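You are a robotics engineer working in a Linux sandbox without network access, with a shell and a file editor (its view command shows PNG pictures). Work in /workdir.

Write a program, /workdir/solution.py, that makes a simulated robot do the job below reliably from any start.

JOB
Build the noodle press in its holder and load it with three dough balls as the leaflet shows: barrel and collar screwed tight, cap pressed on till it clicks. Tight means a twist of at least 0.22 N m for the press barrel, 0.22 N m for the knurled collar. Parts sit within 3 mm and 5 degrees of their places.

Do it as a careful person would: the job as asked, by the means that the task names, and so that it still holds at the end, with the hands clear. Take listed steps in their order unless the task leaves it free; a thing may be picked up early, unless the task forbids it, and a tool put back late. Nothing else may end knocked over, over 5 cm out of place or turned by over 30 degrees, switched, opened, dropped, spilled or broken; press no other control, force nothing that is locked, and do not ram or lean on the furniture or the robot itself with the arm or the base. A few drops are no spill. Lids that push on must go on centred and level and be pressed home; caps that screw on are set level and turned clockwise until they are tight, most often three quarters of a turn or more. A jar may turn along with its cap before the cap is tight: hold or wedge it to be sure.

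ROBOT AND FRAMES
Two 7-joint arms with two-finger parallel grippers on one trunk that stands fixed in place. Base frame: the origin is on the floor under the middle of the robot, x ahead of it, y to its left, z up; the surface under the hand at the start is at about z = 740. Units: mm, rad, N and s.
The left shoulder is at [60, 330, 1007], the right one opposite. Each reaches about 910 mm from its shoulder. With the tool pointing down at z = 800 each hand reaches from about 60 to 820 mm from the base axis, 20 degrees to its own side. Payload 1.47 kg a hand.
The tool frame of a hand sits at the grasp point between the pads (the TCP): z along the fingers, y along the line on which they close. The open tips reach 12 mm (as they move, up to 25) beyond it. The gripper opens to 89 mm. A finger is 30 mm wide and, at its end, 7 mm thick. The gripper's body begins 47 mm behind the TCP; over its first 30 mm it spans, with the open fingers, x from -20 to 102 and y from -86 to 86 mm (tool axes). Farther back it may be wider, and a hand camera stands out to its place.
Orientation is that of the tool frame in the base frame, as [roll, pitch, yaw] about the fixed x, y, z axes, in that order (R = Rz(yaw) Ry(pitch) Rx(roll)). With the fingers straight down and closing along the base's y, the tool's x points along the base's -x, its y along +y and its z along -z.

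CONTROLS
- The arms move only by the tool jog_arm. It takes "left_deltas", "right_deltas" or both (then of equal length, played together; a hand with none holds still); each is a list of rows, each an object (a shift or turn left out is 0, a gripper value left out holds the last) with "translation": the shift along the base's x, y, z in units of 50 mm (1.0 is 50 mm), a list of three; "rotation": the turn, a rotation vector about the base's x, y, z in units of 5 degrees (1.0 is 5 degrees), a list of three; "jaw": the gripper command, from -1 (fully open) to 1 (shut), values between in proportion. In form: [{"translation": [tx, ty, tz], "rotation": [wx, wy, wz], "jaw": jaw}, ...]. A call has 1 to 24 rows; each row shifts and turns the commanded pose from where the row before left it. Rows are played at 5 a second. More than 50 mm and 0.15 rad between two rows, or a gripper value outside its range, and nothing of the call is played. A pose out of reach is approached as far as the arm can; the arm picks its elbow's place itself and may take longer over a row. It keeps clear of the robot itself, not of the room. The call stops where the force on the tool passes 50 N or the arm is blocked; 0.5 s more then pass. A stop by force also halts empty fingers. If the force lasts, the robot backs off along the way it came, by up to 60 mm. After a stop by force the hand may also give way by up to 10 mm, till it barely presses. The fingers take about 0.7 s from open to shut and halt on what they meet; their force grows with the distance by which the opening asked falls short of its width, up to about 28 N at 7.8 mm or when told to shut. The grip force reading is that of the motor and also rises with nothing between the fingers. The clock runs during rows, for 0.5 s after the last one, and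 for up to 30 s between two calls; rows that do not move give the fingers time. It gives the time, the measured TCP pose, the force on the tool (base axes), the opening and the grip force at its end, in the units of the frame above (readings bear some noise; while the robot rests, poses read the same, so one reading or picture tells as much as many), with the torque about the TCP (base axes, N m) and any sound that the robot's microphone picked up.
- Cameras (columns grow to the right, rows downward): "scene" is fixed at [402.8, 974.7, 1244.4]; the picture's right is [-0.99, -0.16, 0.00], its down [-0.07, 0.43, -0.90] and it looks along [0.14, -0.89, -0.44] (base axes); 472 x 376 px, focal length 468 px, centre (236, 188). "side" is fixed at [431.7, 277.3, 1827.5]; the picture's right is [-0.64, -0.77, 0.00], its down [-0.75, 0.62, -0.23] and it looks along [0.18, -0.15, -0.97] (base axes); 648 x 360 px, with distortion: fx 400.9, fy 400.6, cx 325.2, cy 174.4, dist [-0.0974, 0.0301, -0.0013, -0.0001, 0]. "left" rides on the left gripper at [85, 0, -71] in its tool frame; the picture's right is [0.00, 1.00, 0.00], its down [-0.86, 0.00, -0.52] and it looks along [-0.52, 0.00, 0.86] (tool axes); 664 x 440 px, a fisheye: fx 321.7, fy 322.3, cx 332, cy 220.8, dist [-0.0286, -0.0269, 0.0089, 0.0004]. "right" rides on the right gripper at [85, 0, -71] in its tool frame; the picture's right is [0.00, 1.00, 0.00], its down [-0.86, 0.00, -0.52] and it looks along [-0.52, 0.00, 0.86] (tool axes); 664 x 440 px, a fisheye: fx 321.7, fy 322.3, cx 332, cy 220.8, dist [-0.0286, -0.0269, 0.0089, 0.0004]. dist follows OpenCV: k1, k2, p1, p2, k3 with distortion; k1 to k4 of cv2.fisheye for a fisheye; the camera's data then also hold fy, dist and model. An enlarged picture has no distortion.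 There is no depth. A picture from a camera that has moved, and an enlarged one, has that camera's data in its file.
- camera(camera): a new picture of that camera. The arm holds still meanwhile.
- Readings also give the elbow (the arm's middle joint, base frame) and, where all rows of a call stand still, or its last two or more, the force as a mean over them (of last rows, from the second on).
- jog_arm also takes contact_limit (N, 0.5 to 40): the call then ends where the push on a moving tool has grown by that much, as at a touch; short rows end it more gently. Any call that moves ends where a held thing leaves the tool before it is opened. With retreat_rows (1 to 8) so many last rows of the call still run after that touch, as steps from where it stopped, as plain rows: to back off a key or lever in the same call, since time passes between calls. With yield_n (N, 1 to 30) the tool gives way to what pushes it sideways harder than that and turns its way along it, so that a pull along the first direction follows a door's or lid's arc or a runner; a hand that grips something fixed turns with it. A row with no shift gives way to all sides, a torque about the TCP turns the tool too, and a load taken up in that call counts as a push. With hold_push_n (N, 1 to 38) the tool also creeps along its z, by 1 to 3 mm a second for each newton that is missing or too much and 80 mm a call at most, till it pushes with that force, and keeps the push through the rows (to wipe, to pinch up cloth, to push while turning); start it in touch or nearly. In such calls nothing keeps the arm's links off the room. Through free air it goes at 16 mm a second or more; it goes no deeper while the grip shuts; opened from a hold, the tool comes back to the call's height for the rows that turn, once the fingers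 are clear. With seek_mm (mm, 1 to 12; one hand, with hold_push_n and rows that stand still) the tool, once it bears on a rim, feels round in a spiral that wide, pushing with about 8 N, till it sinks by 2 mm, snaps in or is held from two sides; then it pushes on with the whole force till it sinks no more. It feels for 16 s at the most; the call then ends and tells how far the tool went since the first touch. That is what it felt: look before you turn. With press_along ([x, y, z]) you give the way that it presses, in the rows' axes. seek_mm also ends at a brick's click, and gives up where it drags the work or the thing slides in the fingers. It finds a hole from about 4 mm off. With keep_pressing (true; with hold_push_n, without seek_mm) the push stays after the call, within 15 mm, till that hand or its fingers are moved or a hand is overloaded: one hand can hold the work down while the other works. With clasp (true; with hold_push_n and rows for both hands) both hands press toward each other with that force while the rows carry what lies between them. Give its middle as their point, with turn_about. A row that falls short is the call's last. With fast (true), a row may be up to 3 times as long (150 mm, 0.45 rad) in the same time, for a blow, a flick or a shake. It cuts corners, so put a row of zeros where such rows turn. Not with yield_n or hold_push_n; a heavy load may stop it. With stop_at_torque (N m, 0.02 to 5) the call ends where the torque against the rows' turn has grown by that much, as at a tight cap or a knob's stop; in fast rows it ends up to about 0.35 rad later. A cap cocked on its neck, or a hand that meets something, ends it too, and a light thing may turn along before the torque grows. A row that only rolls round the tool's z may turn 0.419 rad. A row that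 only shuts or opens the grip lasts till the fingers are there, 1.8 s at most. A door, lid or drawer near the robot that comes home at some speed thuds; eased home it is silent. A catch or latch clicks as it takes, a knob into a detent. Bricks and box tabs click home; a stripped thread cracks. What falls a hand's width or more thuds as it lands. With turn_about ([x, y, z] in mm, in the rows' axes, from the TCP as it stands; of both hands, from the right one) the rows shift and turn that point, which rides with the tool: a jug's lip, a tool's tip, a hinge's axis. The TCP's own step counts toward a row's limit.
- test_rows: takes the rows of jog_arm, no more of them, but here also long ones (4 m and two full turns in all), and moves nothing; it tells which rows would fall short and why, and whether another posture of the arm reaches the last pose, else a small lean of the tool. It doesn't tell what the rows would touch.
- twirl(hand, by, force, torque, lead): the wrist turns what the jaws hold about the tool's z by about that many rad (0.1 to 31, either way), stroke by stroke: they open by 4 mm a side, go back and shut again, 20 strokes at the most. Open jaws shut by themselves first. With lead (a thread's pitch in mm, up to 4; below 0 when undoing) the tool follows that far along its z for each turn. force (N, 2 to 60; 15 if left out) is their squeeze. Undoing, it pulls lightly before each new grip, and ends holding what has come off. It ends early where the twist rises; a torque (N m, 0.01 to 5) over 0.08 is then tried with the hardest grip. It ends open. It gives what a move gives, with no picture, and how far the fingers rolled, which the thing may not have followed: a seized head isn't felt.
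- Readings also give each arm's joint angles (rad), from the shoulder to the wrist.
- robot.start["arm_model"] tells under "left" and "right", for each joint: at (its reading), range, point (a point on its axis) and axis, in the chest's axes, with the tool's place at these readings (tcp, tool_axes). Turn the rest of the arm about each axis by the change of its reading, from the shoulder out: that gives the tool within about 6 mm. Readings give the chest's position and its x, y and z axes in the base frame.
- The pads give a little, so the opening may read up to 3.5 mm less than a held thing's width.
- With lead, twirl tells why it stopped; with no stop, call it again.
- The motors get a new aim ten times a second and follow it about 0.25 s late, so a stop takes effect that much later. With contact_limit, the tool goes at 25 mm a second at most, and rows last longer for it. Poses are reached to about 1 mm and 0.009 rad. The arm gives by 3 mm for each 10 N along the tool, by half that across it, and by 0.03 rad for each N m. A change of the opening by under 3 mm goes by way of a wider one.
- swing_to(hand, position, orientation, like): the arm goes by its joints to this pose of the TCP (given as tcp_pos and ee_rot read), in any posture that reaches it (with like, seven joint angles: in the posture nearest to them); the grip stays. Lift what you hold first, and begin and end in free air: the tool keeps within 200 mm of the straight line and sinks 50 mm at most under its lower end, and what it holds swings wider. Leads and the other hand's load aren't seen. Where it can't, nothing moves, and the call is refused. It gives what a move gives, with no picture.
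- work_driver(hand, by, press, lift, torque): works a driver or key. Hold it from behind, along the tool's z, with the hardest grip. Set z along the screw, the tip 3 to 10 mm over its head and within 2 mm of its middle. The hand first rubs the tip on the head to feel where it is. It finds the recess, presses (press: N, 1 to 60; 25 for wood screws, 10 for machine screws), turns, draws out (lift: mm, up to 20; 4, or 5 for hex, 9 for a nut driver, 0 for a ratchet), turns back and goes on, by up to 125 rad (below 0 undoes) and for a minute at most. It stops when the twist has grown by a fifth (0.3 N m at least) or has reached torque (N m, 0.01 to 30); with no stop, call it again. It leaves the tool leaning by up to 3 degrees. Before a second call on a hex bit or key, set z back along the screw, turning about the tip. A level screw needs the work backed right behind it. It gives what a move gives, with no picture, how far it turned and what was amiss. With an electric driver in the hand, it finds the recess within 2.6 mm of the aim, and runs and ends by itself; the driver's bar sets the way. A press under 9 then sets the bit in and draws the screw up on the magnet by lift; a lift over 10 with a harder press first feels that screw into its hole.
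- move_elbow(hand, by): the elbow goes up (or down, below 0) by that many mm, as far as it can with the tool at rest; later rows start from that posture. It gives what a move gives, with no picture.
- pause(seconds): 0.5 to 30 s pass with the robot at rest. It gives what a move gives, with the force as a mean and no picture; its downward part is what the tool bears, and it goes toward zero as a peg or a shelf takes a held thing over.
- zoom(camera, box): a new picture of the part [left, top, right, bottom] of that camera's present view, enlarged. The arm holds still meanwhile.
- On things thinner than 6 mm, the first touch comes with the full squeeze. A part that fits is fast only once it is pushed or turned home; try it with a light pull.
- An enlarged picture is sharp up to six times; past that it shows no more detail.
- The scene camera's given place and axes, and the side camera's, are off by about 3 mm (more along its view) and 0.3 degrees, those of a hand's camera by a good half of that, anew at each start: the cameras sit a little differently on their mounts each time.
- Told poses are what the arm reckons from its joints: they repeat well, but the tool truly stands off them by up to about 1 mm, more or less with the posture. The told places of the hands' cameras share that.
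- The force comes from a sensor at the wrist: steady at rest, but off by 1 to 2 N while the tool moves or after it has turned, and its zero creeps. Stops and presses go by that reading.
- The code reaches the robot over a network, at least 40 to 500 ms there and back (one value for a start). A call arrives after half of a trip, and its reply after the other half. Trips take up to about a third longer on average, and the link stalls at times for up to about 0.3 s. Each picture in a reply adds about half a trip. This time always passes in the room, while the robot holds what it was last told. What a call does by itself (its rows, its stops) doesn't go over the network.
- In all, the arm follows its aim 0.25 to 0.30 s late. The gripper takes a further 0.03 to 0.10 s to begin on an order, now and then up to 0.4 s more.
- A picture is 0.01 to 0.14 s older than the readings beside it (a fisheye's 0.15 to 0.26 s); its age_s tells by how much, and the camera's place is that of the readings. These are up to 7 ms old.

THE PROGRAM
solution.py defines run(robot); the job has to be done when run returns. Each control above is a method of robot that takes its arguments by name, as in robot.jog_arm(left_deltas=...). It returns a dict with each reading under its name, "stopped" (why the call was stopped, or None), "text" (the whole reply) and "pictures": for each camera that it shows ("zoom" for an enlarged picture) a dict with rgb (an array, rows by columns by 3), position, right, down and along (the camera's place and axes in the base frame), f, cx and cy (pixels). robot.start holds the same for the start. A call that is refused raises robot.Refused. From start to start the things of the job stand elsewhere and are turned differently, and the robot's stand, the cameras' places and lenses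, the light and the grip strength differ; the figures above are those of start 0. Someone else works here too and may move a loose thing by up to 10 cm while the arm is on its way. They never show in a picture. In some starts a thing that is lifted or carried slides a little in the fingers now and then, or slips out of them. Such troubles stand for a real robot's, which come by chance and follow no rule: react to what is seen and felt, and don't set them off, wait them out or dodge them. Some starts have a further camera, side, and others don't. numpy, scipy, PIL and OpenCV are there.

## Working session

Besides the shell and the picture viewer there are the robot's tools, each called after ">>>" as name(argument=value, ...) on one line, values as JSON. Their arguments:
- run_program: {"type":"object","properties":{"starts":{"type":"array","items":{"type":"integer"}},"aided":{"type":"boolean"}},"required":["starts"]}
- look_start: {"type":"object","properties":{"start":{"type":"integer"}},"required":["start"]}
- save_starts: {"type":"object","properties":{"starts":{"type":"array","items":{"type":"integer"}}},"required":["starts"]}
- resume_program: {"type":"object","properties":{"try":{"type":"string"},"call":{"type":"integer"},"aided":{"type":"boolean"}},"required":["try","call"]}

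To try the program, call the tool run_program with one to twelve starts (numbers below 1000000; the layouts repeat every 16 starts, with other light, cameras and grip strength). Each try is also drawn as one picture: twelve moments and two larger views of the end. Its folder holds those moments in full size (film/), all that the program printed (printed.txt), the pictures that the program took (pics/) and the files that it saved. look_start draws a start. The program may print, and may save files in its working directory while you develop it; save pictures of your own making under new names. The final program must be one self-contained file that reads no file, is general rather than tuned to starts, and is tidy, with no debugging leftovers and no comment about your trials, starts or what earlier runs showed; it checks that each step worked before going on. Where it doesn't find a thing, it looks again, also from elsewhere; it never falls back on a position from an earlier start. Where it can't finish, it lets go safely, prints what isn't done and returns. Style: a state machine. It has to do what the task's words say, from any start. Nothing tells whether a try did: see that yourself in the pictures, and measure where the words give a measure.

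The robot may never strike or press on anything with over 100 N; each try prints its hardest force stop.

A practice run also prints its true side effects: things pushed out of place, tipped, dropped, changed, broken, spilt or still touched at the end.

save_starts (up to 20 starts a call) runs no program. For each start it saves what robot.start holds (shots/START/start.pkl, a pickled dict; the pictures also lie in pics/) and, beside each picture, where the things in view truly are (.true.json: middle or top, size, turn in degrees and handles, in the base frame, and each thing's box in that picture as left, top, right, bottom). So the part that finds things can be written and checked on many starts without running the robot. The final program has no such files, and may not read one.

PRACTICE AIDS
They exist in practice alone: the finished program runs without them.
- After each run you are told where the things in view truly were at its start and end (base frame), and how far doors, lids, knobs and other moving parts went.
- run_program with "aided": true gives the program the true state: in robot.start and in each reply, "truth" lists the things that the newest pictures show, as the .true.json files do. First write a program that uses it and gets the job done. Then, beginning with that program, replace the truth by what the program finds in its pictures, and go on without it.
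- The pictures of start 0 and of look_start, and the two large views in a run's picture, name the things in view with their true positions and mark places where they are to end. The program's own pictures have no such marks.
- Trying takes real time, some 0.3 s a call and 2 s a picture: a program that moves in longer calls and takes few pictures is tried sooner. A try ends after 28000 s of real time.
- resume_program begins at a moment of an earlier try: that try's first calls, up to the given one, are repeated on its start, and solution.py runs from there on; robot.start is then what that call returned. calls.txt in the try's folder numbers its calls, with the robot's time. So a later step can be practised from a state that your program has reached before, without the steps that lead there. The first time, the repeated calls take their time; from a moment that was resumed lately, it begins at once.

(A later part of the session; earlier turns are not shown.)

```bash
cd /workdir; cat runs/045_start50/printed.txt | head -60; ls dev; wc -l dev/p*.py
```

```text
start t 10.9 left [ 418.9  272.2 1062.2] q [-0.04 -0.4   0.17  2.15  0.07  1.38 -2.87] el [  -5.  318. 1297.] cam [ 85.1  -0.3 -70.4] holder [-0.9 -1.5 -3.3] 0.79 [0.1, -0.1, 1007.0]
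go t 30.7 left [639.9 118.9 926.5] q [ 0.18  0.55  0.22  1.42 -0.12  1.19  2.08] el [ 251.  283. 1230.] cam [ 85.4  -0.1 -69.8] holder [-0.1  1.6 -2.2] 0.87 [-0.1, 0.0, 1007.0]
go t 35.2 left [641.2 120.8 927.2] q [-0.02  0.59  0.5   1.41 -0.28  1.21  0.6 ] el [ 262.  308. 1225.] cam [ 85.1   0.  -70.7] holder [ 0.7 -0.4 -1.9] 0.90 [-0.0, 0.0, 1007.0]
go t 39.8 left [640.9 119.5 927.2] q [-0.19  0.67  0.76  1.4  -0.47  1.25 -0.87] el [ 274.  334. 1214.] cam [ 85.4   0.1 -70.7] holder [-0.5 -1.4 -1.8] 0.89 [-0.0, 0.0, 1007.0]
go t 44.2 left [641.3 119.2 927.2] q [-0.33  0.79  1.02  1.38 -0.67  1.33 -2.34] el [ 289.  360. 1194.] cam [ 84.9   0.  -70.8] holder [-1.   0.2 -1.4] 0.90 [-0.0, 0.0, 1007.0]
go t 50.2 left [ 270.4  451.  1060.1] q [-2.5   1.16  2.55  2.39 -0.55  1.8  -1.86] el [-124.  503. 1164.] cam [ 86.    0.3 -70.6] holder [ 3.1 -3.4 -0.7] 0.71 [-0.0, 0.0, 1007.0]
go t 101.2 left [ 560.1  179.9 1041.5] q [-0.76  0.38  1.27  1.63 -0.37  1.41 -2.53] el [ 184.  379. 1273.] cam [ 85.3  -0.2 -69.9] holder [-1.1 -1.2 -1.5] 0.84 [-0.0, 0.0, 1007.0]
go t 106.5 left [ 420.2  268.7 1059.4] q [-1.85  0.65  2.32  2.13 -0.47  1.5  -2.33] el [  56.  485. 1261.] cam [ 84.9  -1.1 -70.1] holder [ 1.  -2.2  3.1] 0.74 [-0.0, 0.0, 1007.0]
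go t 110.2 left [ 560.6  179.4 1040.7] q [-0.75  0.38  1.25  1.63 -0.36  1.41 -2.54] el [ 184.  378. 1273.] cam [ 85.2  -0.3 -70.1] holder [ 0.5 -2.3 -0.6] 0.82 [-0.1, 0.0, 1007.0]
go t 113.4 left [ 419.5  270.2 1059.1] q [-1.87  0.66  2.33  2.14 -0.47  1.5  -2.34] el [  53.  485. 1261.] cam [ 84.5   0.1 -70.6] holder [ 0.2 -0.6  2.1] 0.75 [-0.0, 0.0, 1007.0]
go t 118.0 left [ 480.2    0.8 1060.6] q [-1.61 -0.33  2.08  1.53  0.29  1.45 -3.  ] el [ 110.  212. 1276.] cam [ 84.9   0.  -70.6] holder [ 1.4 -1.7  0. ] 0.77 [-0.0, 0.0, 1007.0]
go t 122.7 left [ 420.1  269.3 1060. ] q [-1.83  0.66  2.31  2.13 -0.48  1.51 -2.34] el [  58.  487. 1260.] cam [ 85.1  -0.4 -70.1] holder [ 0.8 -1.5  2.6] 0.75 [-0.0, 0.0, 1007.0]
pause t 144.1 left [ 420.1  269.3 1060. ] q [-1.84  0.66  2.31  2.13 -0.48  1.51 -2.34] el [  58.  487. 1260.] cam [ 85.2  -0.4 -70.1] holder [ 0.7 -1.6  2.5] 0.73 [-0.0, 0.0, 1007.0]
elbow t 146.4 left [ 420.3  269.3 1059.1] q [-2.58  0.41  2.82  2.15 -0.13  1.38 -2.67] el [   9.  381. 1296.] cam [ 85.2  -0.1 -70.1] holder [ 0.4 -3.   4.8] 0.73 [-0.1, -0.1, 1007.0]
elbow t 149.0 left [ 420.8  268.9 1059. ] q [-1.41  1.05  2.21  2.08 -0.79  1.79 -2.02] el [ 141.  558. 1180.] cam [ 85.3   0.1 -70.5] holder [-0.2  0.1  1.6] 0.76 [0.1, 0.0, 1007.0]
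elbow t 150.9 left [ 421.   269.4 1059.6] q [-1.67  0.78  2.24  2.11 -0.58  1.59 -2.23] el [  83.  516. 1238.] cam [ 85.1   0.1 -70.4] holder [ 0.5 -1.5  3.2] 0.73 [-0.1, -0.1, 1007.0]
base.py
build.sh
cal1.pkl
collect.py
dbg.py
ed.py
geo.py
lib.py
mech.py
mont.py
p1_geometry.py
p2_vision.py
p3_arm.py
p4_scene.py
p5_plan.py
p6_job.py
resume.sh
show.sh
stats.py
t1.py
t10.py
t11.py
t12.py
t13.py
t14.py
t15.py
t16.py
t17.py
t18.py
t19.py
t2.py
t20.py
t21.py
t22.py
t23.py
t24.py
t25.py
t26.py
t27.py
t3.py
t4.py
t5.py
t6.py
t7.py
t8.py
t9.py
x1.py
x2.py
x3.py
x4.py
x5.py
x6.py
x7.py
x8.py
  281 dev/p1_geometry.py
  243 dev/p2_vision.py
  216 dev/p3_arm.py
  157 dev/p4_scene.py
  433 dev/p5_plan.py
  567 dev/p6_job.py
 1897 total
```

```bash
cd /workdir/dev; cat p6_job.py
```

```text
# ----------------------------------------------------------------------------------- state machine

# Places of the left hand to look from, as x, y, z and the twist of its wrist. The right hand has them mirrored.
LOOKOUTS = [(560, 180, 1040, 20), (420, 270, 1060, 20), (480, 0, 1060, 20), (650, 370, 1020, 20), (330, 100, 1040, 20),
            (300, 400, 1040, 170)]
TROUBLES_PER_PART, STEPS_PER_PART = 9, 90


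class Job:
    """Each state is a method that does one step, checks it, and returns the next state."""

    def __init__(self, robot):
        self.robot = robot
        self.arms = [Arm(robot, 'left'), Arm(robot, 'right')]
        self.arm = self.arms[0]             # the arm at work; the other one is parked
        self.bodies = {}                    # all that has been found, by name
        self.ground = np.zeros((2, *GROUND.shape[:2]), np.float32)      # how often it was seen bare, and seen at all
        self.built = 0                      # how many of PARTS are in their places
        self.part, self.plan, self.place = PARTS[0], None, None
        self.load = None                    # the part in the fingers, in the tool frame
        self.snags = 0                      # how often the present step had to be done again
        self.misses = []
        self.doubted = []                   # loose parts that may have been pushed since they were seen
        self.surveyed = False
        self.jolted = False                 # whether a cross piece on the press may have been turned

    def run(self):
        state, steps, troubles = self.start, Counter(), Counter()
        while state:
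            steps[self.part] += 1
            if steps[self.part] > STEPS_PER_PART or troubles[self.part] > TROUBLES_PER_PART:
                state = self.give_up
            try:
                state = state()
            except (Trouble, ValueError, self.robot.Refused) as trouble:
                print(f'{self.part.name}: {trouble}')
                troubles[self.part] += 1
                state = self.recover

    def report(self):
        left = [f'fitting the {part.name}' for part in PARTS[self.built:]]
        left += [f'squaring the {part.name}' for part in self.cross_pieces
                 if abs(wrap(self.bodies[part.name].pose.yaw - self.bodies['holder'].pose.yaw, 180)) > 5]
        left += [f'parking the {arm.name} arm' for arm in self.arms if norm(arm.pose.p - arm.parking[:3]) > 20]
        print(f'Not done: {", ".join(left)}.' if left else 'The press is built and loaded.')

    # ------------------------------------------------------------------------------------ moving

    @property
    def planner(self):
        bare = cv2.medianBlur(np.float32(self.ground[0] > 0.65 * self.ground[1]), 3)
        return Planner(self.arms, self.bodies, bare, self.built, self.misses)

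    @property
    def idle_arm(self):
        return self.arms[self.arm is self.arms[0]]

    def go(self, stance):
        """Takes the working arm to a stance. A load is kept low, but above any part that hasn't been found."""
        space = Space(self.arm, self.bodies.values(), self.idle_arm.pose)
        tops = [part.shape.height for part in PARTS[self.built:]
                if not self.load or part.name not in (*self.bodies, self.part.name)]
        floor = TABLE + 25 + max(10 if self.load and self.load.shape.radius < 99 else 50, *tops, 0)
        self.arm.travel(space.route(self.arm.stance, stance, floor, self.arm.opening, self.load))

    def park(self):
        self.go(self.arm.parking)

    def go_to_lookout(self, x, y, z, twist):
        self.go(self.arm.upright(np.array([x, y * self.arm.side, z]), twist))

    @contextmanager
    def attempt(self, tool):
        """Notes a tool pose as one to avoid if what is tried with it fails."""
        self.misses.append(tool)
        yield
        self.misses.pop()

    def use(self, arm):
        if arm is not self.arm:
            self.park()
            self.arm = arm

    @property
    def held(self):
        return Body(self.load.shape, self.arm.pose * self.load.pose)

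    @property
    def placed(self):
        return PARTS[:self.built]

    @property
    def cross_pieces(self):
        return [part for part in self.placed if part.shape in CROSS_PIECES]

    @property
    def over_press(self):
        return off_axis(self.arm.pose.p, self.bodies) < 45

    def check_grip(self):
        if not -6 < self.arm.opening - self.plan.grasp.width < 6:
            raise Trouble(f'it is not properly between the fingers, which are {self.arm.opening:.0f} mm apart')

    def lift(self, height):
        """Raises the load. If more than one part comes up with it, all is set back and let go."""
        arm, low = self.arm, self.arm.pose
        arm.withdraw(low.shifted(height * Z))
        if arm.read('contact_force')[2] < -HEAVIEST:
            arm.creep(low, 12, 2)
            self.let_go()
            raise Trouble('something else came up with it')

    def hover_over(self, plan, body):
        """Brings a hand to where it sees the body that it is to take."""
        if plan.cost == math.inf:
            raise Trouble('no hand can get at it')
        self.plan = plan
        self.use(plan.arm)
        self.arm.open_to(plan.pick.opening)
        with self.attempt(plan.pick.tool):
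            self.go(self.arm.stance_of(standoff(plan.pick.tool, plan.grasp.width, body)))

    def face_seat(self):
        """Brings the hand to where it sees the part's seat."""
        arm, seated = self.arm, Body(self.part.shape, seat_of(self.part, self.bodies))
        top = max([seated] + [self.bodies[part.name] for part in self.placed], key=lambda body: body.hull[:, 2].max())
        arm.open_to(OPEN)
        self.go(arm.stance_of(arm.eased(standoff(pose_at(arm.upright(seated.middle, 130)), OPEN, top))))

    def take_hold(self):
        arm, part, tool = self.arm, self.part, self.plan.pick.tool
        with self.attempt(tool):
            if not (arm.creep(backed(tool, 6), 4) and arm.creep(tool, 4, 2) and arm.settle(tool)):
                raise Trouble('the fingers met something on the way down')
            arm.open_to(max(0, self.plan.grasp.width - part.squeeze))
            self.check_grip()
        self.vacate(self.bodies[part.name])
        self.load, self.snags = Body(part.shape, tool.inverse() * self.bodies.pop(part.name).pose), 0

    def let_go(self):
        """Opens the fingers and draws the hand back till it sees the part."""
        arm, width = self.arm, self.plan.grasp.width
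        body = self.bodies.setdefault(self.part.name, self.held)
        self.load = None
        arm.open_to(width + 14 if body.pose.tilt < 45 else OPEN)
        arm.withdraw(backed(standoff(arm.pose, width, body), -40))
        self.go(arm.stance_near(arm.eased(standoff(arm.pose, width, body))))

    def lay_down(self):
        """Lowers the load onto whatever is under it."""
        self.arm.creep(self.arm.pose.shifted((TABLE - lowest(self.arm.pose, self.arm.opening, self.load)) * Z), 3, 2)
        self.let_go()

    # ----------------------------------------------------------------------------------- looking

    def others(self, name):
        """What may hide the thing of that name."""
        held = [self.held] if self.load else []
        return held + [body for other, body in self.bodies.items() if other not in (name, 'leaflet')]

    def look(self):
        view = self.arm.look()
        if 'leaflet' in self.bodies:
            front = self.bodies['leaflet'].hull
            view.cover(front[view.pose.inward(front)[:, 2] > 0])
        return view

    def map_table(self, view):
        """Notes where a view shows bare table and where not, leaving out what known things hide. Near counts most."""
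        for body in self.others(None):
            view.cover(body.hull[view.pose.inward(body.hull)[:, 2] > 0])
        seen = view.shows(GROUND)
        self.ground *= np.where(seen, 0.8, 1)
        self.ground += [seen & (view.from_above('table', TABLE) > 0.3), seen] / norm(GROUND - view.pose.p) ** 2

    def vacate(self, body):
        """Notes that the table is bare where a body lay flat on it."""
        foot = body.hull[body.hull[:, 2] < TABLE + 8]
        if len(foot) and min(body.pose.tilt % 90, -body.pose.tilt % 90) < 1:
            cells = cv2.convexHull(((foot - GROUND[0, 0])[:, 1::-1] / CELL).round().astype(np.int32))
            for layer in self.ground:
                cv2.fillConvexPoly(layer, cells, 300 ** -2)

    def lookouts(self, last=None):
        """Wide views: from where the hand is, from above where a body was last, then from one lookout after another."""
        yield self.look()
        if last:
            out = (last.middle - self.arm.shoulder) * (1, 1, 0)
            self.go(self.arm.upright(self.arm.shoulder + np.clip(norm(out) - 75, 240, 590) * unit(out) + 35 * Z, 20))
            yield self.look()
        for lookouts in (LOOKOUTS[:2], LOOKOUTS[2:]):
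            for arm in (self.arm, self.idle_arm):
                self.use(arm)
                for lookout in lookouts:
                    self.go_to_lookout(*lookout)
                    yield self.look()

    def examine(self, name, shape, guess):
        """Looks closely at a thing that should lie near a guess; notes where it is, or forgets it."""
        view = self.arm.zoom(guess.outward(shape.hull), 20)
        sighting = fit_loose(view, shape, guess, 8, self.others(name))
        self.bodies.pop(name, None)
        if convincing(view, shape, sighting):
            self.bodies[name] = Body(shape, sighting.pose)
            self.map_table(view)
        return name in self.bodies

    def find(self, view, name, shape):
        """Looks for a thing in a wide view; tells whether it was found."""
        others = self.others(name)
        ways = [upright_ways(shape)] + fallen_ways(shape) * self.surveyed
        perches = [self.bodies[part.name] for part in self.cross_pieces if shape.radius < 45]
        found = [candidate for way, perch in itertools.product(ways, [None, *perches])
                 for candidate in candidates(view, shape, way, others, perch)]
        for score, pose in sorted(found, key=lambda candidate: -candidate[0])[:5]:
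            body, loose = Body(shape, pose), [other for other in others if other.shape is not HOLDER]
            taken = clashes(shape, pose, loose) or any(norm(other.middle - body.middle) < 16 for other in others)
            near = any(norm(body.middle - arm.shoulder) < 880 for arm in self.arms)
            if score > 0.6 and near and not taken and self.examine(name, shape, pose):
                return True
        return False

    def find_parts(self, view):
        """Checks the doubted parts and looks for the unknown ones, the big ones first; tells whether all are known."""
        for part in list(self.doubted):
            body = self.bodies[part.name]
            if norm(body.middle - view.pose.p) < 450 and view.unhidden(body.hull, self.others(part.name)).mean() > 0.8:
                self.doubted.remove(part)
                self.examine(part.name, part.shape, body.pose)
        missing = [part for part in PARTS[self.built:] if part.name not in self.bodies]
        for part in sorted(missing, key=lambda part: -part.shape.radius):
            self.find(view, part.name, part.shape)
        return not self.doubted and all(part.name in self.bodies for part in missing)

    def sight_host(self):
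        """Measures, with the camera of the working hand, where the host of the part stands."""
        name = self.part.host
        host = self.bodies[name]
        top = host.hull[host.shape.hull[:, 2] > host.shape.height - 36]
        view = self.arm.zoom(top[norm((top - host.middle)[:, :2]) < 45], 10)
        if host.shape is PEG:
            sighting = fit_peg(view, seat_of(PART_NAMED[name], self.bodies), self.others(name))
        else:
            sighting = fit_level(view, host.shape, host.pose, 5, self.others(name))
        if sighting.edges < 0.45:
            raise Trouble(f'the {name} is not seen where it should be')
        self.bodies[name] = Body(host.shape, sighting.pose)

    def sight_load(self):
        """Measures how the part sits in the fingers; tells whether it still sits much as it did."""
        tool, shape, others = self.arm.pose, self.load.shape, list(self.bodies.values())
        pose = tool * self.load.pose
        near = self.load.hull[norm(self.load.hull[:, :2]) < 90]
        view = self.arm.zoom(tool.outward(near[near[:, 2] > -10]), 12)
        firm = refine(view, shape, pose, (3, 3, 2, 1, 1, 3 if shape.period else 0.01), others, pose.R)
        poses = [pose.turned(pitch * tool.R[:, 1], tool.outward(15 * Z)) for pitch in sorted(spread(24, 3), key=abs)]
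        poses += yawed(shape, pose, 8)[1::2]
        slid = fit_freely(view, shape, poses, lattice(spread(10, 1), [0], spread(14, 2)) @ tool.R.T, others)
        sighting = slid if slid.edges > firm.edges + 0.05 else firm
        sunk = (pose.p - sighting.pose.p) @ pose.axis
        before = self.load.hull
        if sighting.edges > 0.5:
            self.load = Body(shape, tool.inverse() * sighting.pose.shifted(sunk * pose.axis * (abs(sunk) < 3)))
        return norm(self.load.hull - before).max() < 7

    def sight_seated(self, skew=12):
        """Measures where the part sits on the press, turned by up to that angle; None if it isn't seen there."""
        part, seat = self.part, seat_of(self.part, self.bodies)
        poses = leanings(seat) if part.shape is PEG else yawed(part.shape, seat, 30 if part.shape is DIE else skew)
        view = self.arm.zoom(seat.outward(part.shape.hull), 12)
        sighting = fit_freely(view, part.shape, poses, lattice(spread(5, 1), spread(5, 1)), self.others(part.name))
        return sighting.pose if sighting.edges > 0.55 else None

    def sight_ball(self):
        """The same for a ball, by looking straight down into the barrel."""
        arm, barrel = self.arm, self.bodies['barrel']
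        stance = arm.upright(barrel.pose.outward((BARREL.height + 135) * Z), 170)
        stance[:3] -= pose_at(stance).R @ arm.lens.pose.p
        self.go(stance)
        view = arm.zoom(barrel.pose.outward([BARREL.height * Z]), 30)
        barrel = Body(BARREL, fit_level(view, BARREL, barrel.pose, 4, []).pose)
        heights = [part.seat for part in PARTS[:self.built + 1] if part.shape is BALL]
        below, this = [0.7, *(ball_outline(view, barrel, height) for height in heights)][-2:]
        return seat_of(self.part, self.bodies) if this > max(0.4, below - 0.15) else None

    # ------------------------------------------------------------------------------------ states

    def start(self):
        for self.arm in sorted(self.arms, key=lambda arm: -arm.side * arm.pose.p[1]):
            self.go_to_lookout(*LOOKOUTS[1])
            self.arm.wood = self.arm.look().table_colour()
        views = [arm.look() for arm in self.arms]
        self.use(self.idle_arm)
        if not any(self.find(view, 'holder', HOLDER) for view in self.lookouts()):
            raise Trouble('the holder is not to be seen')
        holder = self.bodies['holder']
        holder.pose = Pose((*holder.pose.p[:2], TABLE), levelled(holder.pose.R))
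        leaflet = fit_leaflet(views, holder.pose)
        if leaflet:
            self.bodies['leaflet'] = Body(LEAFLET, leaflet.shifted(-6 * X))
        return self.calibrate

    def calibrate(self):
        """Finds out how each camera sits on its mount, by looking at the holder with the wrist turned four ways."""
        for arm in (self.arm, self.idle_arm):
            self.use(arm)
            holder = self.bodies['holder']
            outward = unit(np.cross(holder.middle - arm.shoulder, Z))
            for lean in range(0, 50, 5):
                tools = [pose_at(arm.upright(holder.middle + 175 * Z, twist)).turned(lean * outward, holder.middle)
                         for twist in (295, 205, 115, 25)]
                if all(map(arm.reaches, tools)):
                    break
            equations, seen = [], []
            for tool in tools:
                self.go(arm.stance_of(tool))
                sighting = fit_level(arm.zoom(holder.hull, 8), HOLDER, holder.pose, 9, self.others('holder'), rise=9)
                if sighting.edges > 0.4:
                    equations.append(np.hstack([-tool.R, np.eye(3, 2)]))
                    seen.append(sighting.pose.p - TABLE * Z)
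            if len(seen) < 3:
                raise Trouble('the holder is not seen well enough')
            solution = np.linalg.lstsq(np.vstack(equations), np.concatenate(seen), rcond=None)[0]
            arm.lens_error += solution[:3]
            holder.pose.p[:2] = solution[3:]
        return self.survey

    def survey(self):
        """Finds the parts, and where the table is bare."""
        views = []
        for view in self.lookouts():
            views.append(view)
            if self.find_parts(view) and len(views) > 4:
                break
        for view in views:
            self.map_table(view)
        self.surveyed = True
        return self.choose

    def choose(self):
        self.snags = 0
        if self.jolted and self.cross_pieces:
            return self.square
        if self.built == len(PARTS):
            return self.finish
        self.part = self.planner.next_part()
        return self.approach if self.part.name in self.bodies else self.search

    def search(self):
        """Looks for the part where it was last, then all over the table, and then in its place on the press.

        A part that has no last place has fallen, and may have pushed others.
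        """
        part, last = self.part, self.bodies.pop(self.part.name, None)
        due = part is PARTS[self.built]
        if last and self.examine(part.name, part.shape, last.pose):
            return self.accept if due and in_place(part, self.bodies[part.name].pose, self.bodies) else self.choose
        self.doubted = [other for other in PARTS[self.built:] if other.name in self.bodies and not last]
        for view in self.lookouts(last):
            if self.find_parts(view):
                break
        return self.inspect if due and part.name not in self.bodies else self.choose

    def approach(self):
        """Goes to just above the part and makes sure that it still lies there."""
        part, body = self.part, self.bodies[self.part.name]
        self.hover_over(self.planner.plan(part), body)
        if not self.examine(part.name, part.shape, body.pose):
            return self.search
        pick = self.plan.pick
        planned, pick.tool = pick.tool, self.bodies[part.name].pose * body.pose.inverse() * pick.tool
        change = planned.inverse() * pick.tool
        self.snags += 1
        return self.pick if max(norm(change.p), norm(turn_of(change.R))) < 4 + 2 * self.snags else self.approach

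    def pick(self):
        """Takes the part up, unless it already sits on its thread."""
        self.take_hold()
        if self.part.thread and off_axis(self.held.middle, self.bodies) < 4 and well_held(self.part, self.load):
            return self.engage
        self.lift(LIFT)
        self.check_grip()
        return self.set_aside if self.plan.aside else self.carry

    def set_aside(self):
        """Stands the part on a free spot of the table."""
        arm, self.plan.aside = self.arm, True
        place = self.planner.spot_aside(arm, self.part, self.load, self.plan.grasp.width, self.held.middle)
        if place.cost == math.inf:
            raise Trouble('there is no free spot for it')
        with self.attempt(place.tool):
            self.go(arm.stance_of(place.hover))
        self.check_grip()
        if self.part.shape in TOPPLING and not self.sight_load():
            return self.set_aside
        if arm.creep(place.tool.shifted(10 * Z), 4):
            arm.creep(place.tool.shifted(-10 * Z), 3, 1.5)
        self.let_go()
        if not self.examine(self.part.name, self.part.shape, self.bodies[self.part.name].pose):
            raise Trouble('it is not where it was put down')
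        return self.choose

    def carry(self):
        """Brings the part next to the press, and measures both from there."""
        planner, load = self.planner, self.load
        places = planner.places_on_press(planner.space(self.arm), self.part, load, self.plan.grasp.width)
        self.place = least(places, Place(math.inf))
        if self.place.cost == math.inf or not well_held(self.part, load):
            return self.set_aside
        self.go(self.arm.stance_of(self.place.hover))
        self.check_grip()
        if not self.sight_load() or not well_held(self.part, self.load):
            return self.carry
        self.sight_host()
        return self.insert

    def insert(self):
        """Lowers the part along its host's axis till it bears, feeling for the opening if it catches."""
        arm, part = self.arm, self.part
        seat = seat_of(part, self.bodies)
        spin = (seat.inverse() * self.held.pose).yaw
        spin -= wrap(spin, part.shape.period) if part.shape.period else 0
        seated = seat * Pose(R=turn(spin * Z)) * self.load.pose.inverse()
        end = max(fall(part, self.load), part.thread)

        def at(height):
            return seated.shifted(height * seat.axis)

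        def short():
            return (arm.pose.p - seated.p) @ seat.axis - end

        mouth, falls = max(part.mouth - part.seat, end), end > part.thread + 1
        if not (arm.creep(at(mouth + ABOVE_MOUTH)) and arm.settle(at(mouth + 4))):
            raise Trouble('it touched something above the press')
        arm.heard = ''
        for _ in range(3):
            arm.creep(at(end if falls else end - 4), 4, 1.5)
            self.check_grip()
            if short() < (1.5 if falls else np.clip((mouth - end) / 2, 3, 6)):
                return self.engage if part.thread else self.press if part.clicks else self.release
            if not self.sight_load():
                raise Trouble('it has slid in the fingers')
            arm.jog([{}] * 3, hold_push_n=6, seek_mm=3, press_along=list(-seat.axis))
            offset = arm.pose.p - seated.p
            seated = seated.shifted(offset - offset @ seat.axis * seat.axis)
        raise Trouble(f'it stuck {short():.0f} mm above its place')

    def engage(self):
        """Presses the part onto its thread. The collar looks alike both ways up, but bears there only one way."""
        self.arm.jog([{}] * 4, hold_push_n=8)
        above = self.held.pose.p[2] - seat_of(self.part, self.bodies).p[2]
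        if self.part.shape is COLLAR and above < self.part.thread / 2:
            self.load = Body(COLLAR, self.load.pose * upended(COLLAR))
            raise Trouble('it slides over its thread and has to be turned over')
        return self.screw

    def screw(self):
        """Turns the part down its whole thread till it is tight. Failing that, it is turned off again."""
        arm, whole = self.arm, self.part.thread / PITCH
        turns = arm.twirl(whole + 2, force=25, torque=TIGHT, lead=PITCH)
        if 'torque asked for' in arm.hindrance and turns > whole - 0.5:
            return self.accept
        arm.twirl(-turns - 1, force=40, lead=-PITCH)
        arm.open_to(0)
        raise Trouble('it did not get tight at the end of its thread')

    def press(self):
        along = list(-seat_of(self.part, self.bodies).axis)
        for force in (12, 15, 20):
            self.arm.jog([{}] * 8, hold_push_n=force, press_along=along)
            if 'snap' in self.arm.heard or 'click' in self.arm.heard:
                return self.accept
        raise Trouble('it did not click')

    def release(self):
        self.let_go()
        return self.choose if self.part in self.placed else self.check

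    def inspect(self):
        self.face_seat()
        return self.check

    def check(self):
        """Makes sure by eye that the part sits in its place."""
        pose = self.sight_ball() if self.part.shape is BALL else self.sight_seated()
        if not pose:
            raise Trouble('it is not seen in its place')
        self.bodies[self.part.name] = Body(self.part.shape, pose)
        if not in_place(self.part, pose, self.bodies):
            raise Trouble('it does not sit on the press as it should')
        return self.accept

    def accept(self):
        """Counts the part as done: it was seen in its place, felt to get tight or heard to click."""
        part = self.part
        self.bodies[part.name] = Body(part.shape, seat_of(part, self.bodies))
        self.built += 1
        self.arm.wary, self.jolted = False, part.shape in (YOKE, COLLAR, CAP)
        return self.release if self.load else self.choose

    def square(self):
        """Turns the topmost cross piece back if it has been dragged or knocked askew, too gently to undo a thread."""
        part = self.part = self.cross_pieces[-1]
        seat, self.jolted = seat_of(part, self.bodies), False
        if not self.over_press:
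            self.face_seat()
        pose = self.sight_seated() or self.sight_seated(90)
        if not pose:
            raise Trouble('it is not seen in its place')
        skew = wrap(pose.yaw - seat.yaw, 180)
        body = self.bodies[part.name] = Body(part.shape, seat * Pose(R=turn(skew * Z)))
        if abs(skew) < (4 if self.snags else 2.5):
            return self.choose
        self.snags += 1
        if self.snags > 3:
            raise Trouble(f'it stays {abs(skew):.0f} degrees askew')
        self.hover_over(self.planner.easiest(part), body)
        arm, above = self.arm, self.arm.pose
        if arm.creep(self.plan.pick.tool, 3, 2):
            arm.open_to(self.plan.grasp.width - 4)
            arm.jog([{'rotation': list(-skew * seat.axis / 5 / 24)}] * 24, turn_about=list(seat.p - arm.pose.p),
                    stop_at_torque=0.3 if skew > 0 else 0.18)
            arm.open_to(self.plan.pick.opening)
        arm.withdraw(backed(arm.pose, norm(above.p - self.plan.pick.tool.p)))
        return self.square

    def recover(self):
        """Gets the hand free, so that the step can be tried anew."""
        arm, part = self.arm, self.part
        if not self.surveyed:
            return self.start
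        over_press = self.over_press
        if self.load and arm.opening > self.plan.grasp.width - 5:
            self.snags += 1
            clear = self.bodies[part.host].pose.p[2] + part.mouth if over_press else TABLE
            if self.snags > 3 and not over_press:
                self.lay_down()
                return self.search
            self.lift(max(15 * arm.wary, clear + 20 - self.held.hull[:, 2].min()))
            return self.set_aside if self.plan.aside or self.snags > 1 else self.carry
        if self.load and arm.opening > max(9, self.plan.grasp.width - part.squeeze + 4):
            self.lay_down()
            return self.search
        lost, self.load = self.load, None
        self.jolted |= lost is not None
        if self.plan and lowest(arm.pose, arm.opening) < TABLE + (260 if over_press else 110):
            arm.open_to(max(arm.opening + 4, self.plan.pick.opening))
            arm.withdraw(backed(arm.pose, 60))
        if lost and over_press and part.drop and not self.plan.aside:
            return self.inspect
        return self.choose if part in self.placed else self.search

    def finish(self):
        self.park()
        self.report()

    def give_up(self):
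        """Puts down what the hand holds, gets it clear and tells what is left."""
        for step in (self.recover, self.set_aside, self.lay_down, self.park):
            with suppress(Trouble, ValueError, self.robot.Refused):
                if self.load or step in (self.recover, self.park):
                    step()
        self.report()


def run(robot):
    Job(robot).run()
```

```bash
cd /workdir/dev; cat p3_arm.py p4_scene.py
```

```text
# -------------------------------------------------------------------------------------------- arms
# A stance is a tool pose as (x, y, z, lean about x, lean about y, yaw). Its yaw counts whole turns too,
# so that the straight way between two stances keeps the wrist within its range.

OPEN = 88.8
DOWN = np.diag([-1.0, 1.0, -1.0])
WRIST_BEHIND, WRIST_ASIDE, ARM_SHORTEST, ARM_LONGEST = 247.0, 76.0, 220.0, 641.0
HAND_ROOM = lattice(spread(100, 50), spread(80, 40), range(-300, 30, 40))       # in the tool frame


class Trouble(Exception):
    """A step did not go as planned."""


def tip(opening):
    """How far the finger tips reach beyond the TCP."""
    return math.sqrt(55 ** 2 - (opening / 2 - 8.9) ** 2) - 30


@lru_cache(maxsize=None)
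def hand_boxes(opening):
    """The hand as boxes in the tool frame, each (lowest corner, highest corner). Its camera sees the first eight."""
    inner, end = opening / 2, tip(opening)
    links = min(86, inner + 52)
    boxes = [((-15, inner, end - 14), (15, inner + 8, end)), ((-15, inner, end - 44), (15, inner + 13, end - 14)),
             ((-15, inner, -47), (15, inner + 30, end - 44))]
    boxes += [((x0, -y1, z0), (x1, -y0, z1)) for (x0, y0, z0), (x1, y1, z1) in boxes]
    boxes += [((-18, -links, -90), (18, links, -47)), ((-26, -52, -77), (26, 52, -47)),
              ((-38, -54, -150), (38, 54, -58)), ((-58, -28, -122), (-33, 28, -80)),
              ((70, -15, -104), (111, 15, -63)), ((30, -15, -128), (85, 15, -85))]
    return np.array(boxes, float)


@lru_cache(maxsize=None)
def hand_corners(opening):
    return np.array([lattice(*box.T) for box in hand_boxes(opening)])


def pose_at(stance):
    return Pose(stance[:3], turn([*stance[3:5], 0]) @ turn(stance[5] * Z) @ DOWN)


def steps_along(stances, length, angle):
    """Stances along a path, without its first, no farther apart than that length and that angle."""
    steps = []
    for a, b in itertools.pairwise(stances):
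        change = b - a
        count = math.ceil(max(norm(change[:3]) / length, (norm(change[3:5]) + abs(change[5])) / angle, 1))
        steps.extend(np.linspace(a, b, count + 1)[1:])
    return steps


class Arm:
    """One arm with its gripper and its camera."""

    def __init__(self, robot, name):
        self.robot, self.name, self.reading = robot, name, robot.start
        self.side = 1 if name == 'left' else -1
        self.shoulder = robot.start['chest position'] + np.array([60, 330 * self.side, 0])
        self.lens = View(robot.camera(camera=name)['pictures'][name])
        self.lens.pose = self.pose.inverse() * self.lens.pose
        self.lens_error = np.zeros(3)       # where the camera truly sits, from its told place, in the tool frame
        self.wood = None
        self.heard = ''
        self.wary = False                   # whether it has lately run into something

    def call(self, control, **arguments):
        self.reading = getattr(self.robot, control)(**arguments)
        self.heard += ''.join(line for line in self.reading['text'].splitlines() if line.startswith('heard'))
        return self.reading

    def read(self, what):
        return np.array(self.reading[f'{self.name}_{what}'], float)

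    @property
    def pose(self):
        return Pose(self.read('tcp_pos'), Rotation.from_euler('xyz', self.read('ee_rot')).as_matrix())

    @property
    def opening(self):
        return float(self.read('opening'))

    @property
    def hindrance(self):
        return self.reading['stopped'] or 'it leant on something' * ('leant on' in self.reading['text'])

    @property
    def stance(self):
        return self.stance_of(self.pose, 180 + math.degrees(self.read('joint angles')[6]))

    def bearing(self, pose):
        return heading(pose.p - WRIST_BEHIND * pose.axis - self.shoulder)

    def stance_of(self, pose, twist=170.0):
        """The stance of a pose, with the wrist as near to that twist as may be."""
        lean = swing(-Z, pose.axis)
        near = self.bearing(pose) + self.side * twist
        return np.array([*pose.p, *lean[:2], near + wrap(heading(turn(-lean) @ pose.R @ -X) - near)])

    def stance_near(self, pose):
        return self.stance_of(pose, self.twist(self.stance))

    def twist(self, stance):
        """How far the wrist is turned from having its camera face the shoulder."""
        return self.side * (stance[5] - self.bearing(pose_at(stance)))

    def upright(self, point, twist=30.0):
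        """The stance with the fingers straight down at a point."""
        return np.array([*point, 0, 0, heading(point - self.shoulder) + self.side * twist])

    @property
    def parking(self):
        return self.upright(np.array([270.0, 450.0 * self.side, 1060.0]))

    def wrist(self, pose):
        """Where the forearm ends."""
        behind = pose.p - WRIST_BEHIND * pose.axis
        inward = (self.shoulder - behind) * (1, 1, 0)
        return behind + WRIST_ASIDE * unit(np.cross(np.cross(pose.axis, inward), pose.axis))

    def bones(self, pose):
        """A line from the hand to the shoulder that no part of the wrist or forearm is over 50 mm from."""
        behind, wrist = pose.p - WRIST_BEHIND * pose.axis, self.wrist(pose)
        outer = self.side * unit(np.cross(Z, wrist - self.shoulder))
        return [pose.p - 160 * pose.axis, behind, behind - 35 * outer, wrist - 35 * outer, wrist + 60 * outer,
                self.shoulder]

    def reaches(self, pose):
        return ARM_SHORTEST < norm(self.wrist(pose) - self.shoulder) < ARM_LONGEST

    def eased(self, pose):
        """The pose, with the wrist leaning toward the shoulder as far as it takes to reach it."""
        outward = unit(np.cross(pose.p - self.shoulder, Z))
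        return next(filter(self.reaches, (pose.turned(lean * outward, pose.p) for lean in range(45))), pose)

    def rows(self, stances, length, angle):
        poses = [self.pose, *map(pose_at, steps_along([self.stance, *stances], length, angle))]
        return [{'translation': list((b.p - a.p) / 50), 'rotation': list(turn_of(b.R @ a.R.T) / 5)}
                for a, b in itertools.pairwise(poses)]

    def jog(self, rows, **options):
        """Plays rows; tells whether all of them were played with nothing in the way."""
        for first in range(0, len(rows), 24):
            self.call('jog_arm', **{f'{self.name}_deltas': rows[first:first + 24]}, **options)
            if self.hindrance:
                return False
        return True

    def travel(self, stances):
        """Goes through free air; slowly, and halting at a touch, if it is wary."""
        if self.wary:
            free = self.jog(self.rows(stances, 8, 4), contact_limit=10)
        else:
            free = self.jog(self.rows(stances, 30, 8))
        if not free:
            self.wary |= 'left the tool' not in self.hindrance
            raise Trouble(f'the {self.name} arm stopped on its way: {self.hindrance}')
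        missed = self.pose.inverse() * pose_at(stances[-1])
        if norm(missed.p) > 6 or norm(turn_of(missed.R)) > 3:
            raise Trouble(f'the {self.name} arm fell short of its aim')

    def creep(self, goal, limit=6.0, step=5.0):
        """Goes slowly to a pose nearby and halts at a touch; tells whether it got there."""
        free = self.jog(self.rows([self.stance_near(goal)], step, 3), contact_limit=limit)
        if 'out of reach' in self.reading['text'] and norm(self.pose.p - goal.p) > 3:
            raise Trouble(f'the {self.name} arm fell short of its aim')
        return free

    def settle(self, goal):
        """Goes exactly to a pose nearby; tells whether the way was free."""
        for _ in range(4):
            missed = self.pose.inverse() * goal
            if norm(missed.p * (1, 1, 0.5)) < 0.4 and norm(turn_of(missed.R)) < 0.3:
                break
            if not self.creep(goal):
                return False
        return True

    def withdraw(self, goal):
        """Goes slowly out from among things."""
        if not self.creep(self.eased(goal), 12):
            raise Trouble(f'the {self.name} arm stopped as it drew back: {self.hindrance}')

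    def open_to(self, opening):
        self.jog([{'jaw': 1 - 2 * min(opening, OPEN) / OPEN}, {}])

    def twirl(self, most, **options):
        """Turns what the hand holds clockwise by up to that many turns, or back if below 0; gives the turns made."""
        turns = 0.0
        for _ in range(math.ceil(abs(most))):
            reply = self.call('twirl', hand=self.name, by=math.copysign(math.tau, most), **options)
            turns += reply['fingers rolled'] / math.tau
            if self.hindrance:
                break
        return turns

    def view_of(self, picture):
        view = View(picture, self.wood)
        view.pose = view.pose.shifted(self.pose.R @ self.lens_error)
        for corners in hand_corners(round(self.opening))[:8]:
            view.cover(self.pose.outward(corners))
        return view

    def look(self):
        return self.view_of(self.robot.camera(camera=self.name)['pictures'][self.name])

    def zoom(self, points, margin):
        """An enlarged view of the points with a margin round them."""
        local = self.pose.inward(points)
        uv = self.lens.project(local)
        margin *= self.lens.scale(local.mean(0))
        low = np.clip(uv.min(0) - margin, 0, self.lens.size - 40)
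        high = np.clip(uv.max(0) + margin, low + 40, self.lens.size)
        return self.view_of(self.robot.zoom(camera=self.name, box=[int(v) for v in (*low, *high)])['pictures']['zoom'])


# ---------------------------------------------------------------------------------- finding things

def resting(shape, orientation, at=(0.0, 0.0), level=TABLE):
    """The pose of a shape that lies on a level surface with its middle over a point."""
    middle = orientation @ shape.middle
    return Pose((at[0] - middle[0], at[1] - middle[1], level - (shape.hull @ orientation[2]).min()), orientation)


def upright_ways(shape):
    return [turn(yaw * Z) for yaw in range(0, shape.period or 1, 10 if shape.radius < 60 else 5)]


def fallen_ways(shape):
    """The ways to lie on its side, and the ways to stand on its head."""
    lying = [turn(yaw * Z) @ turn(90 * Y) for yaw in range(0, 360, 10)]
    return [lying] * (shape in TOPPLING) + [[way @ DOWN for way in upright_ways(shape)]] * (shape in HEADED)


def upended(shape):
    return Pose(shape.height * Z, DOWN)


def clashes(shape, pose, others):
    """Whether a shape would be where something else is."""
    inside = pose.outward((shape.hull - shape.middle) * 0.8 + shape.middle)
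    return any((other.distance(inside) < 0).mean() > 0.15 for other in others)


def colour_map(view, shape, pose):
    """For each place on the table, how well the colours there suit the shape."""
    side = spread(shape.radius + 15, CELL)
    score, area = 0, 0
    for slab in shape.slabs:
        height = pose.outward((slab.low + slab.high) / 2 * Z)[2]
        window = pose.inward(lattice(side, side, [height]).reshape(len(side), -1, 3))
        inside, around = slab.distance(window) < 0, np.abs(shape.distance(window, 15) - 10) < 5
        kernel = inside - 0.7 * around * inside.sum() / around.sum()
        score += cv2.filter2D(view.from_above(slab.colour, height), -1, kernel, borderType=cv2.BORDER_CONSTANT)
        area += inside.sum()
    return score / area


def yawed(shape, pose, by):
    """A pose and its neighbours, turned about the vertical by up to that angle."""
    if not shape.period and abs(pose.axis[2]) > 0.9:
        return [pose]
    return [pose.turned(yaw * Z, pose.outward(shape.middle)) for yaw in spread(by, 150 / shape.radius)]


def candidates(view, shape, ways, others, perch=None, count=7):
    """Where a wide view may show a shape on the table, or on top of a body: (score, pose), the likeliest first."""
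    level = perch.pose.p[2] + perch.shape.height if perch else TABLE
    maps = np.array([colour_map(view, shape, resting(shape, way, level=level)) for way in ways])
    best = maps.max(0) * (perch.distance(GROUND * (1, 1, 0) + perch.middle * Z, 8) < 8 if perch else 1)
    found = []
    while count and best.max() > 0.15:
        cell = np.unravel_index(best.argmax(), best.shape)
        best[norm(GROUND - GROUND[cell]) < min(shape.radius, 25)] = 0
        pose = resting(shape, ways[maps[:, cell[0], cell[1]].argmax()], GROUND[cell], level)
        hull = pose.outward(shape.hull)
        if view.shows(hull).mean() > 0.7 and view.unhidden(hull[::5] + 15 * Z, others).mean() > 0.5:
            count -= 1
            found += match(view, shape, yawed(shape, pose, 4), lattice(spread(8, 1.6), spread(8, 1.6)), others)[:1]
    return sorted(found, key=lambda result: -result[0])


def convincing(view, shape, sighting):
    """Whether enough of a shape was seen. The plainer it is, the better it has to fit."""
    whole = len(visible_edges(view, Body(shape, sighting.pose), [])[0])
    needed = {BALL: 0.75, CAP: 0.72, COLLAR: 0.65}.get(shape, 0.6 if shape.radius < 45 else 0.5)
    return sighting.edges > needed and sighting.colour > 0.35 and sighting.count > 0.45 * whole


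def levelled(orientation):
    """The nearest orientation in which a part stands or lies on a level surface."""
    axis = orientation[:, 2]
    return turn(swing(axis, axis * Z)) @ orientation if abs(axis[2]) > 0.7 else turn(heading(axis) * Z) @ turn(90 * Y)


def fit_freely(view, shape, poses, shifts, others):
    """The best fit near any of the poses, with position and tilt left free."""
    slack = (9, 9, 9, 9, 9, 9 if shape.period else 0.01)
    if shape is BALL:
        poses, slack = poses[:1], (9, 9, 9, 0.01, 0.01, 0.01)
    matches = match(view, shape, poses, shifts, others)[:3]
    fits = [refine(view, shape, pose, slack, others, pose.R) for _, pose in matches]
    return max(fits, key=lambda sighting: sighting.score, default=Sighting(poses[0], 0.0, 0.0))


def fit_level(view, shape, pose, leeway, others, rise=0.01):
    """The best fit near a pose whose tilt is known, and whose height is known to within `rise`."""
    around = lattice(spread(leeway, 1), spread(leeway, 1))
    poses = yawed(shape, pose, 6 if shape.radius > 25 else 30)
    for _, pose in match(view, shape, poses, around, others)[:1]:
        return refine(view, shape, pose, (9, 9, rise, 0.01, 0.01, 9 if len(poses) > 1 else 0.01), others)
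    return Sighting(pose, 0.0, 0.0)


def fit_loose(view, shape, guess, leeway, others):
    """Fits a part near a guess. It lies flat unless the view shows it to be propped on something."""
    middle = guess.outward(shape.middle)
    rise = (view.pose.p - middle) / (view.pose.p - middle)[2]
    orientation = levelled(guess.R)
    foot = guess.outward(shape.hull)[:, 2].min()
    level, doubt = (foot, 4) if foot > TABLE + 100 else (TABLE, 0.01)
    raised = middle[2] - resting(shape, orientation, level=level).outward(shape.middle)[2]
    flat = fit_level(view, shape, resting(shape, orientation, middle - raised * rise, level), leeway, others, doubt)
    if shape is CAP:
        flipped = fit_level(view, shape, flat.pose * upended(shape), 2, others, doubt)
        flat = max(flat, flipped, key=lambda fit: fit.evidence)
    poses = [flat.pose, *yawed(shape, guess, 30 * (shape is DIE))]
    if level == TABLE and clashes(shape, flat.pose, others):
        flat.edges = 0
    if flat.edges < 0.7:
        poses += [guess.turned(turn(yaw * Z) @ X * 12, middle) for yaw in range(0, 360, 45)]
    around = lattice(spread(4, 1), spread(4, 1))
    free = fit_freely(view, shape, poses, np.concatenate([around, around + 9 * rise]), others)
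    hull = free.pose.outward(shape.hull)
    gap = hull[:, 2].min() - TABLE
    borne = -4 < gap < 20 or any(abs(other.distance(hull, 9).min()) < 6 for other in others)
    propped = borne and hull[:, 2].max() > flat.pose.outward(shape.hull)[:, 2].max() + 5
    free.pose = free.pose.shifted(-gap * rise * (gap < 4))
    return free if propped and free.edges > flat.edges + 0.1 else flat


def leaning(seat, aside):
    """The pose of the peg when its top stands that far aside. It pivots inside the barrel."""
    return seat.turned(swing(Z, aside * (1, 1, 0) + 90 * Z), seat.outward(15 * Z))


def leanings(seat):
    return [seat] + [leaning(seat, turn(yaw * Z) @ X * 4.7) for yaw in range(0, 360, 45)]


def fit_peg(view, seat, others):
    """The best fit of the peg as it stands on the dough."""
    best = max((fit_level(view, PEG, pose, 2, others) for pose in leanings(seat)), key=lambda fit: fit.edges)
    return replace(best, pose=leaning(seat, best.pose.outward(PEG.height * Z) - seat.p))


def ball_outline(view, barrel, height):
    """The share of its outline that a ball shows at a height in the barrel. All but the lowest lie against the wall."""
    around = lattice(spread(6, 0.5), spread(6, 0.5))
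    around = around[(norm(around) < 5.8) & (norm(around) >= 3.5 * (height > BALL.height))]
    for _, pose in match(view, BALL, [barrel.pose.shifted(height * Z)], around, [barrel]):
        return refine(view, BALL, pose, (0.1, 0.1, 1, 0.01, 0.01, 0.01), reach=1.5).edges
    return 0.0


def fit_leaflet(views, holder):
    """The leaflet's front, which leans back somewhere behind the holder: the fit that most views agree with."""
    poses = [Pose(holder.p + 230 * X, turn((yaw - 90) * Z) @ turn(70 * X)) for yaw in spread(8, 2)]
    shifts = lattice(spread(75, 3), spread(200, 5))
    fits = [pose for view in views for score, pose in match(view, LEAFLET, poses, shifts)[:1] if score > 0.6]
    return min(fits, key=lambda pose: sum(norm(pose.p - other.p) for other in fits), default=None)
```

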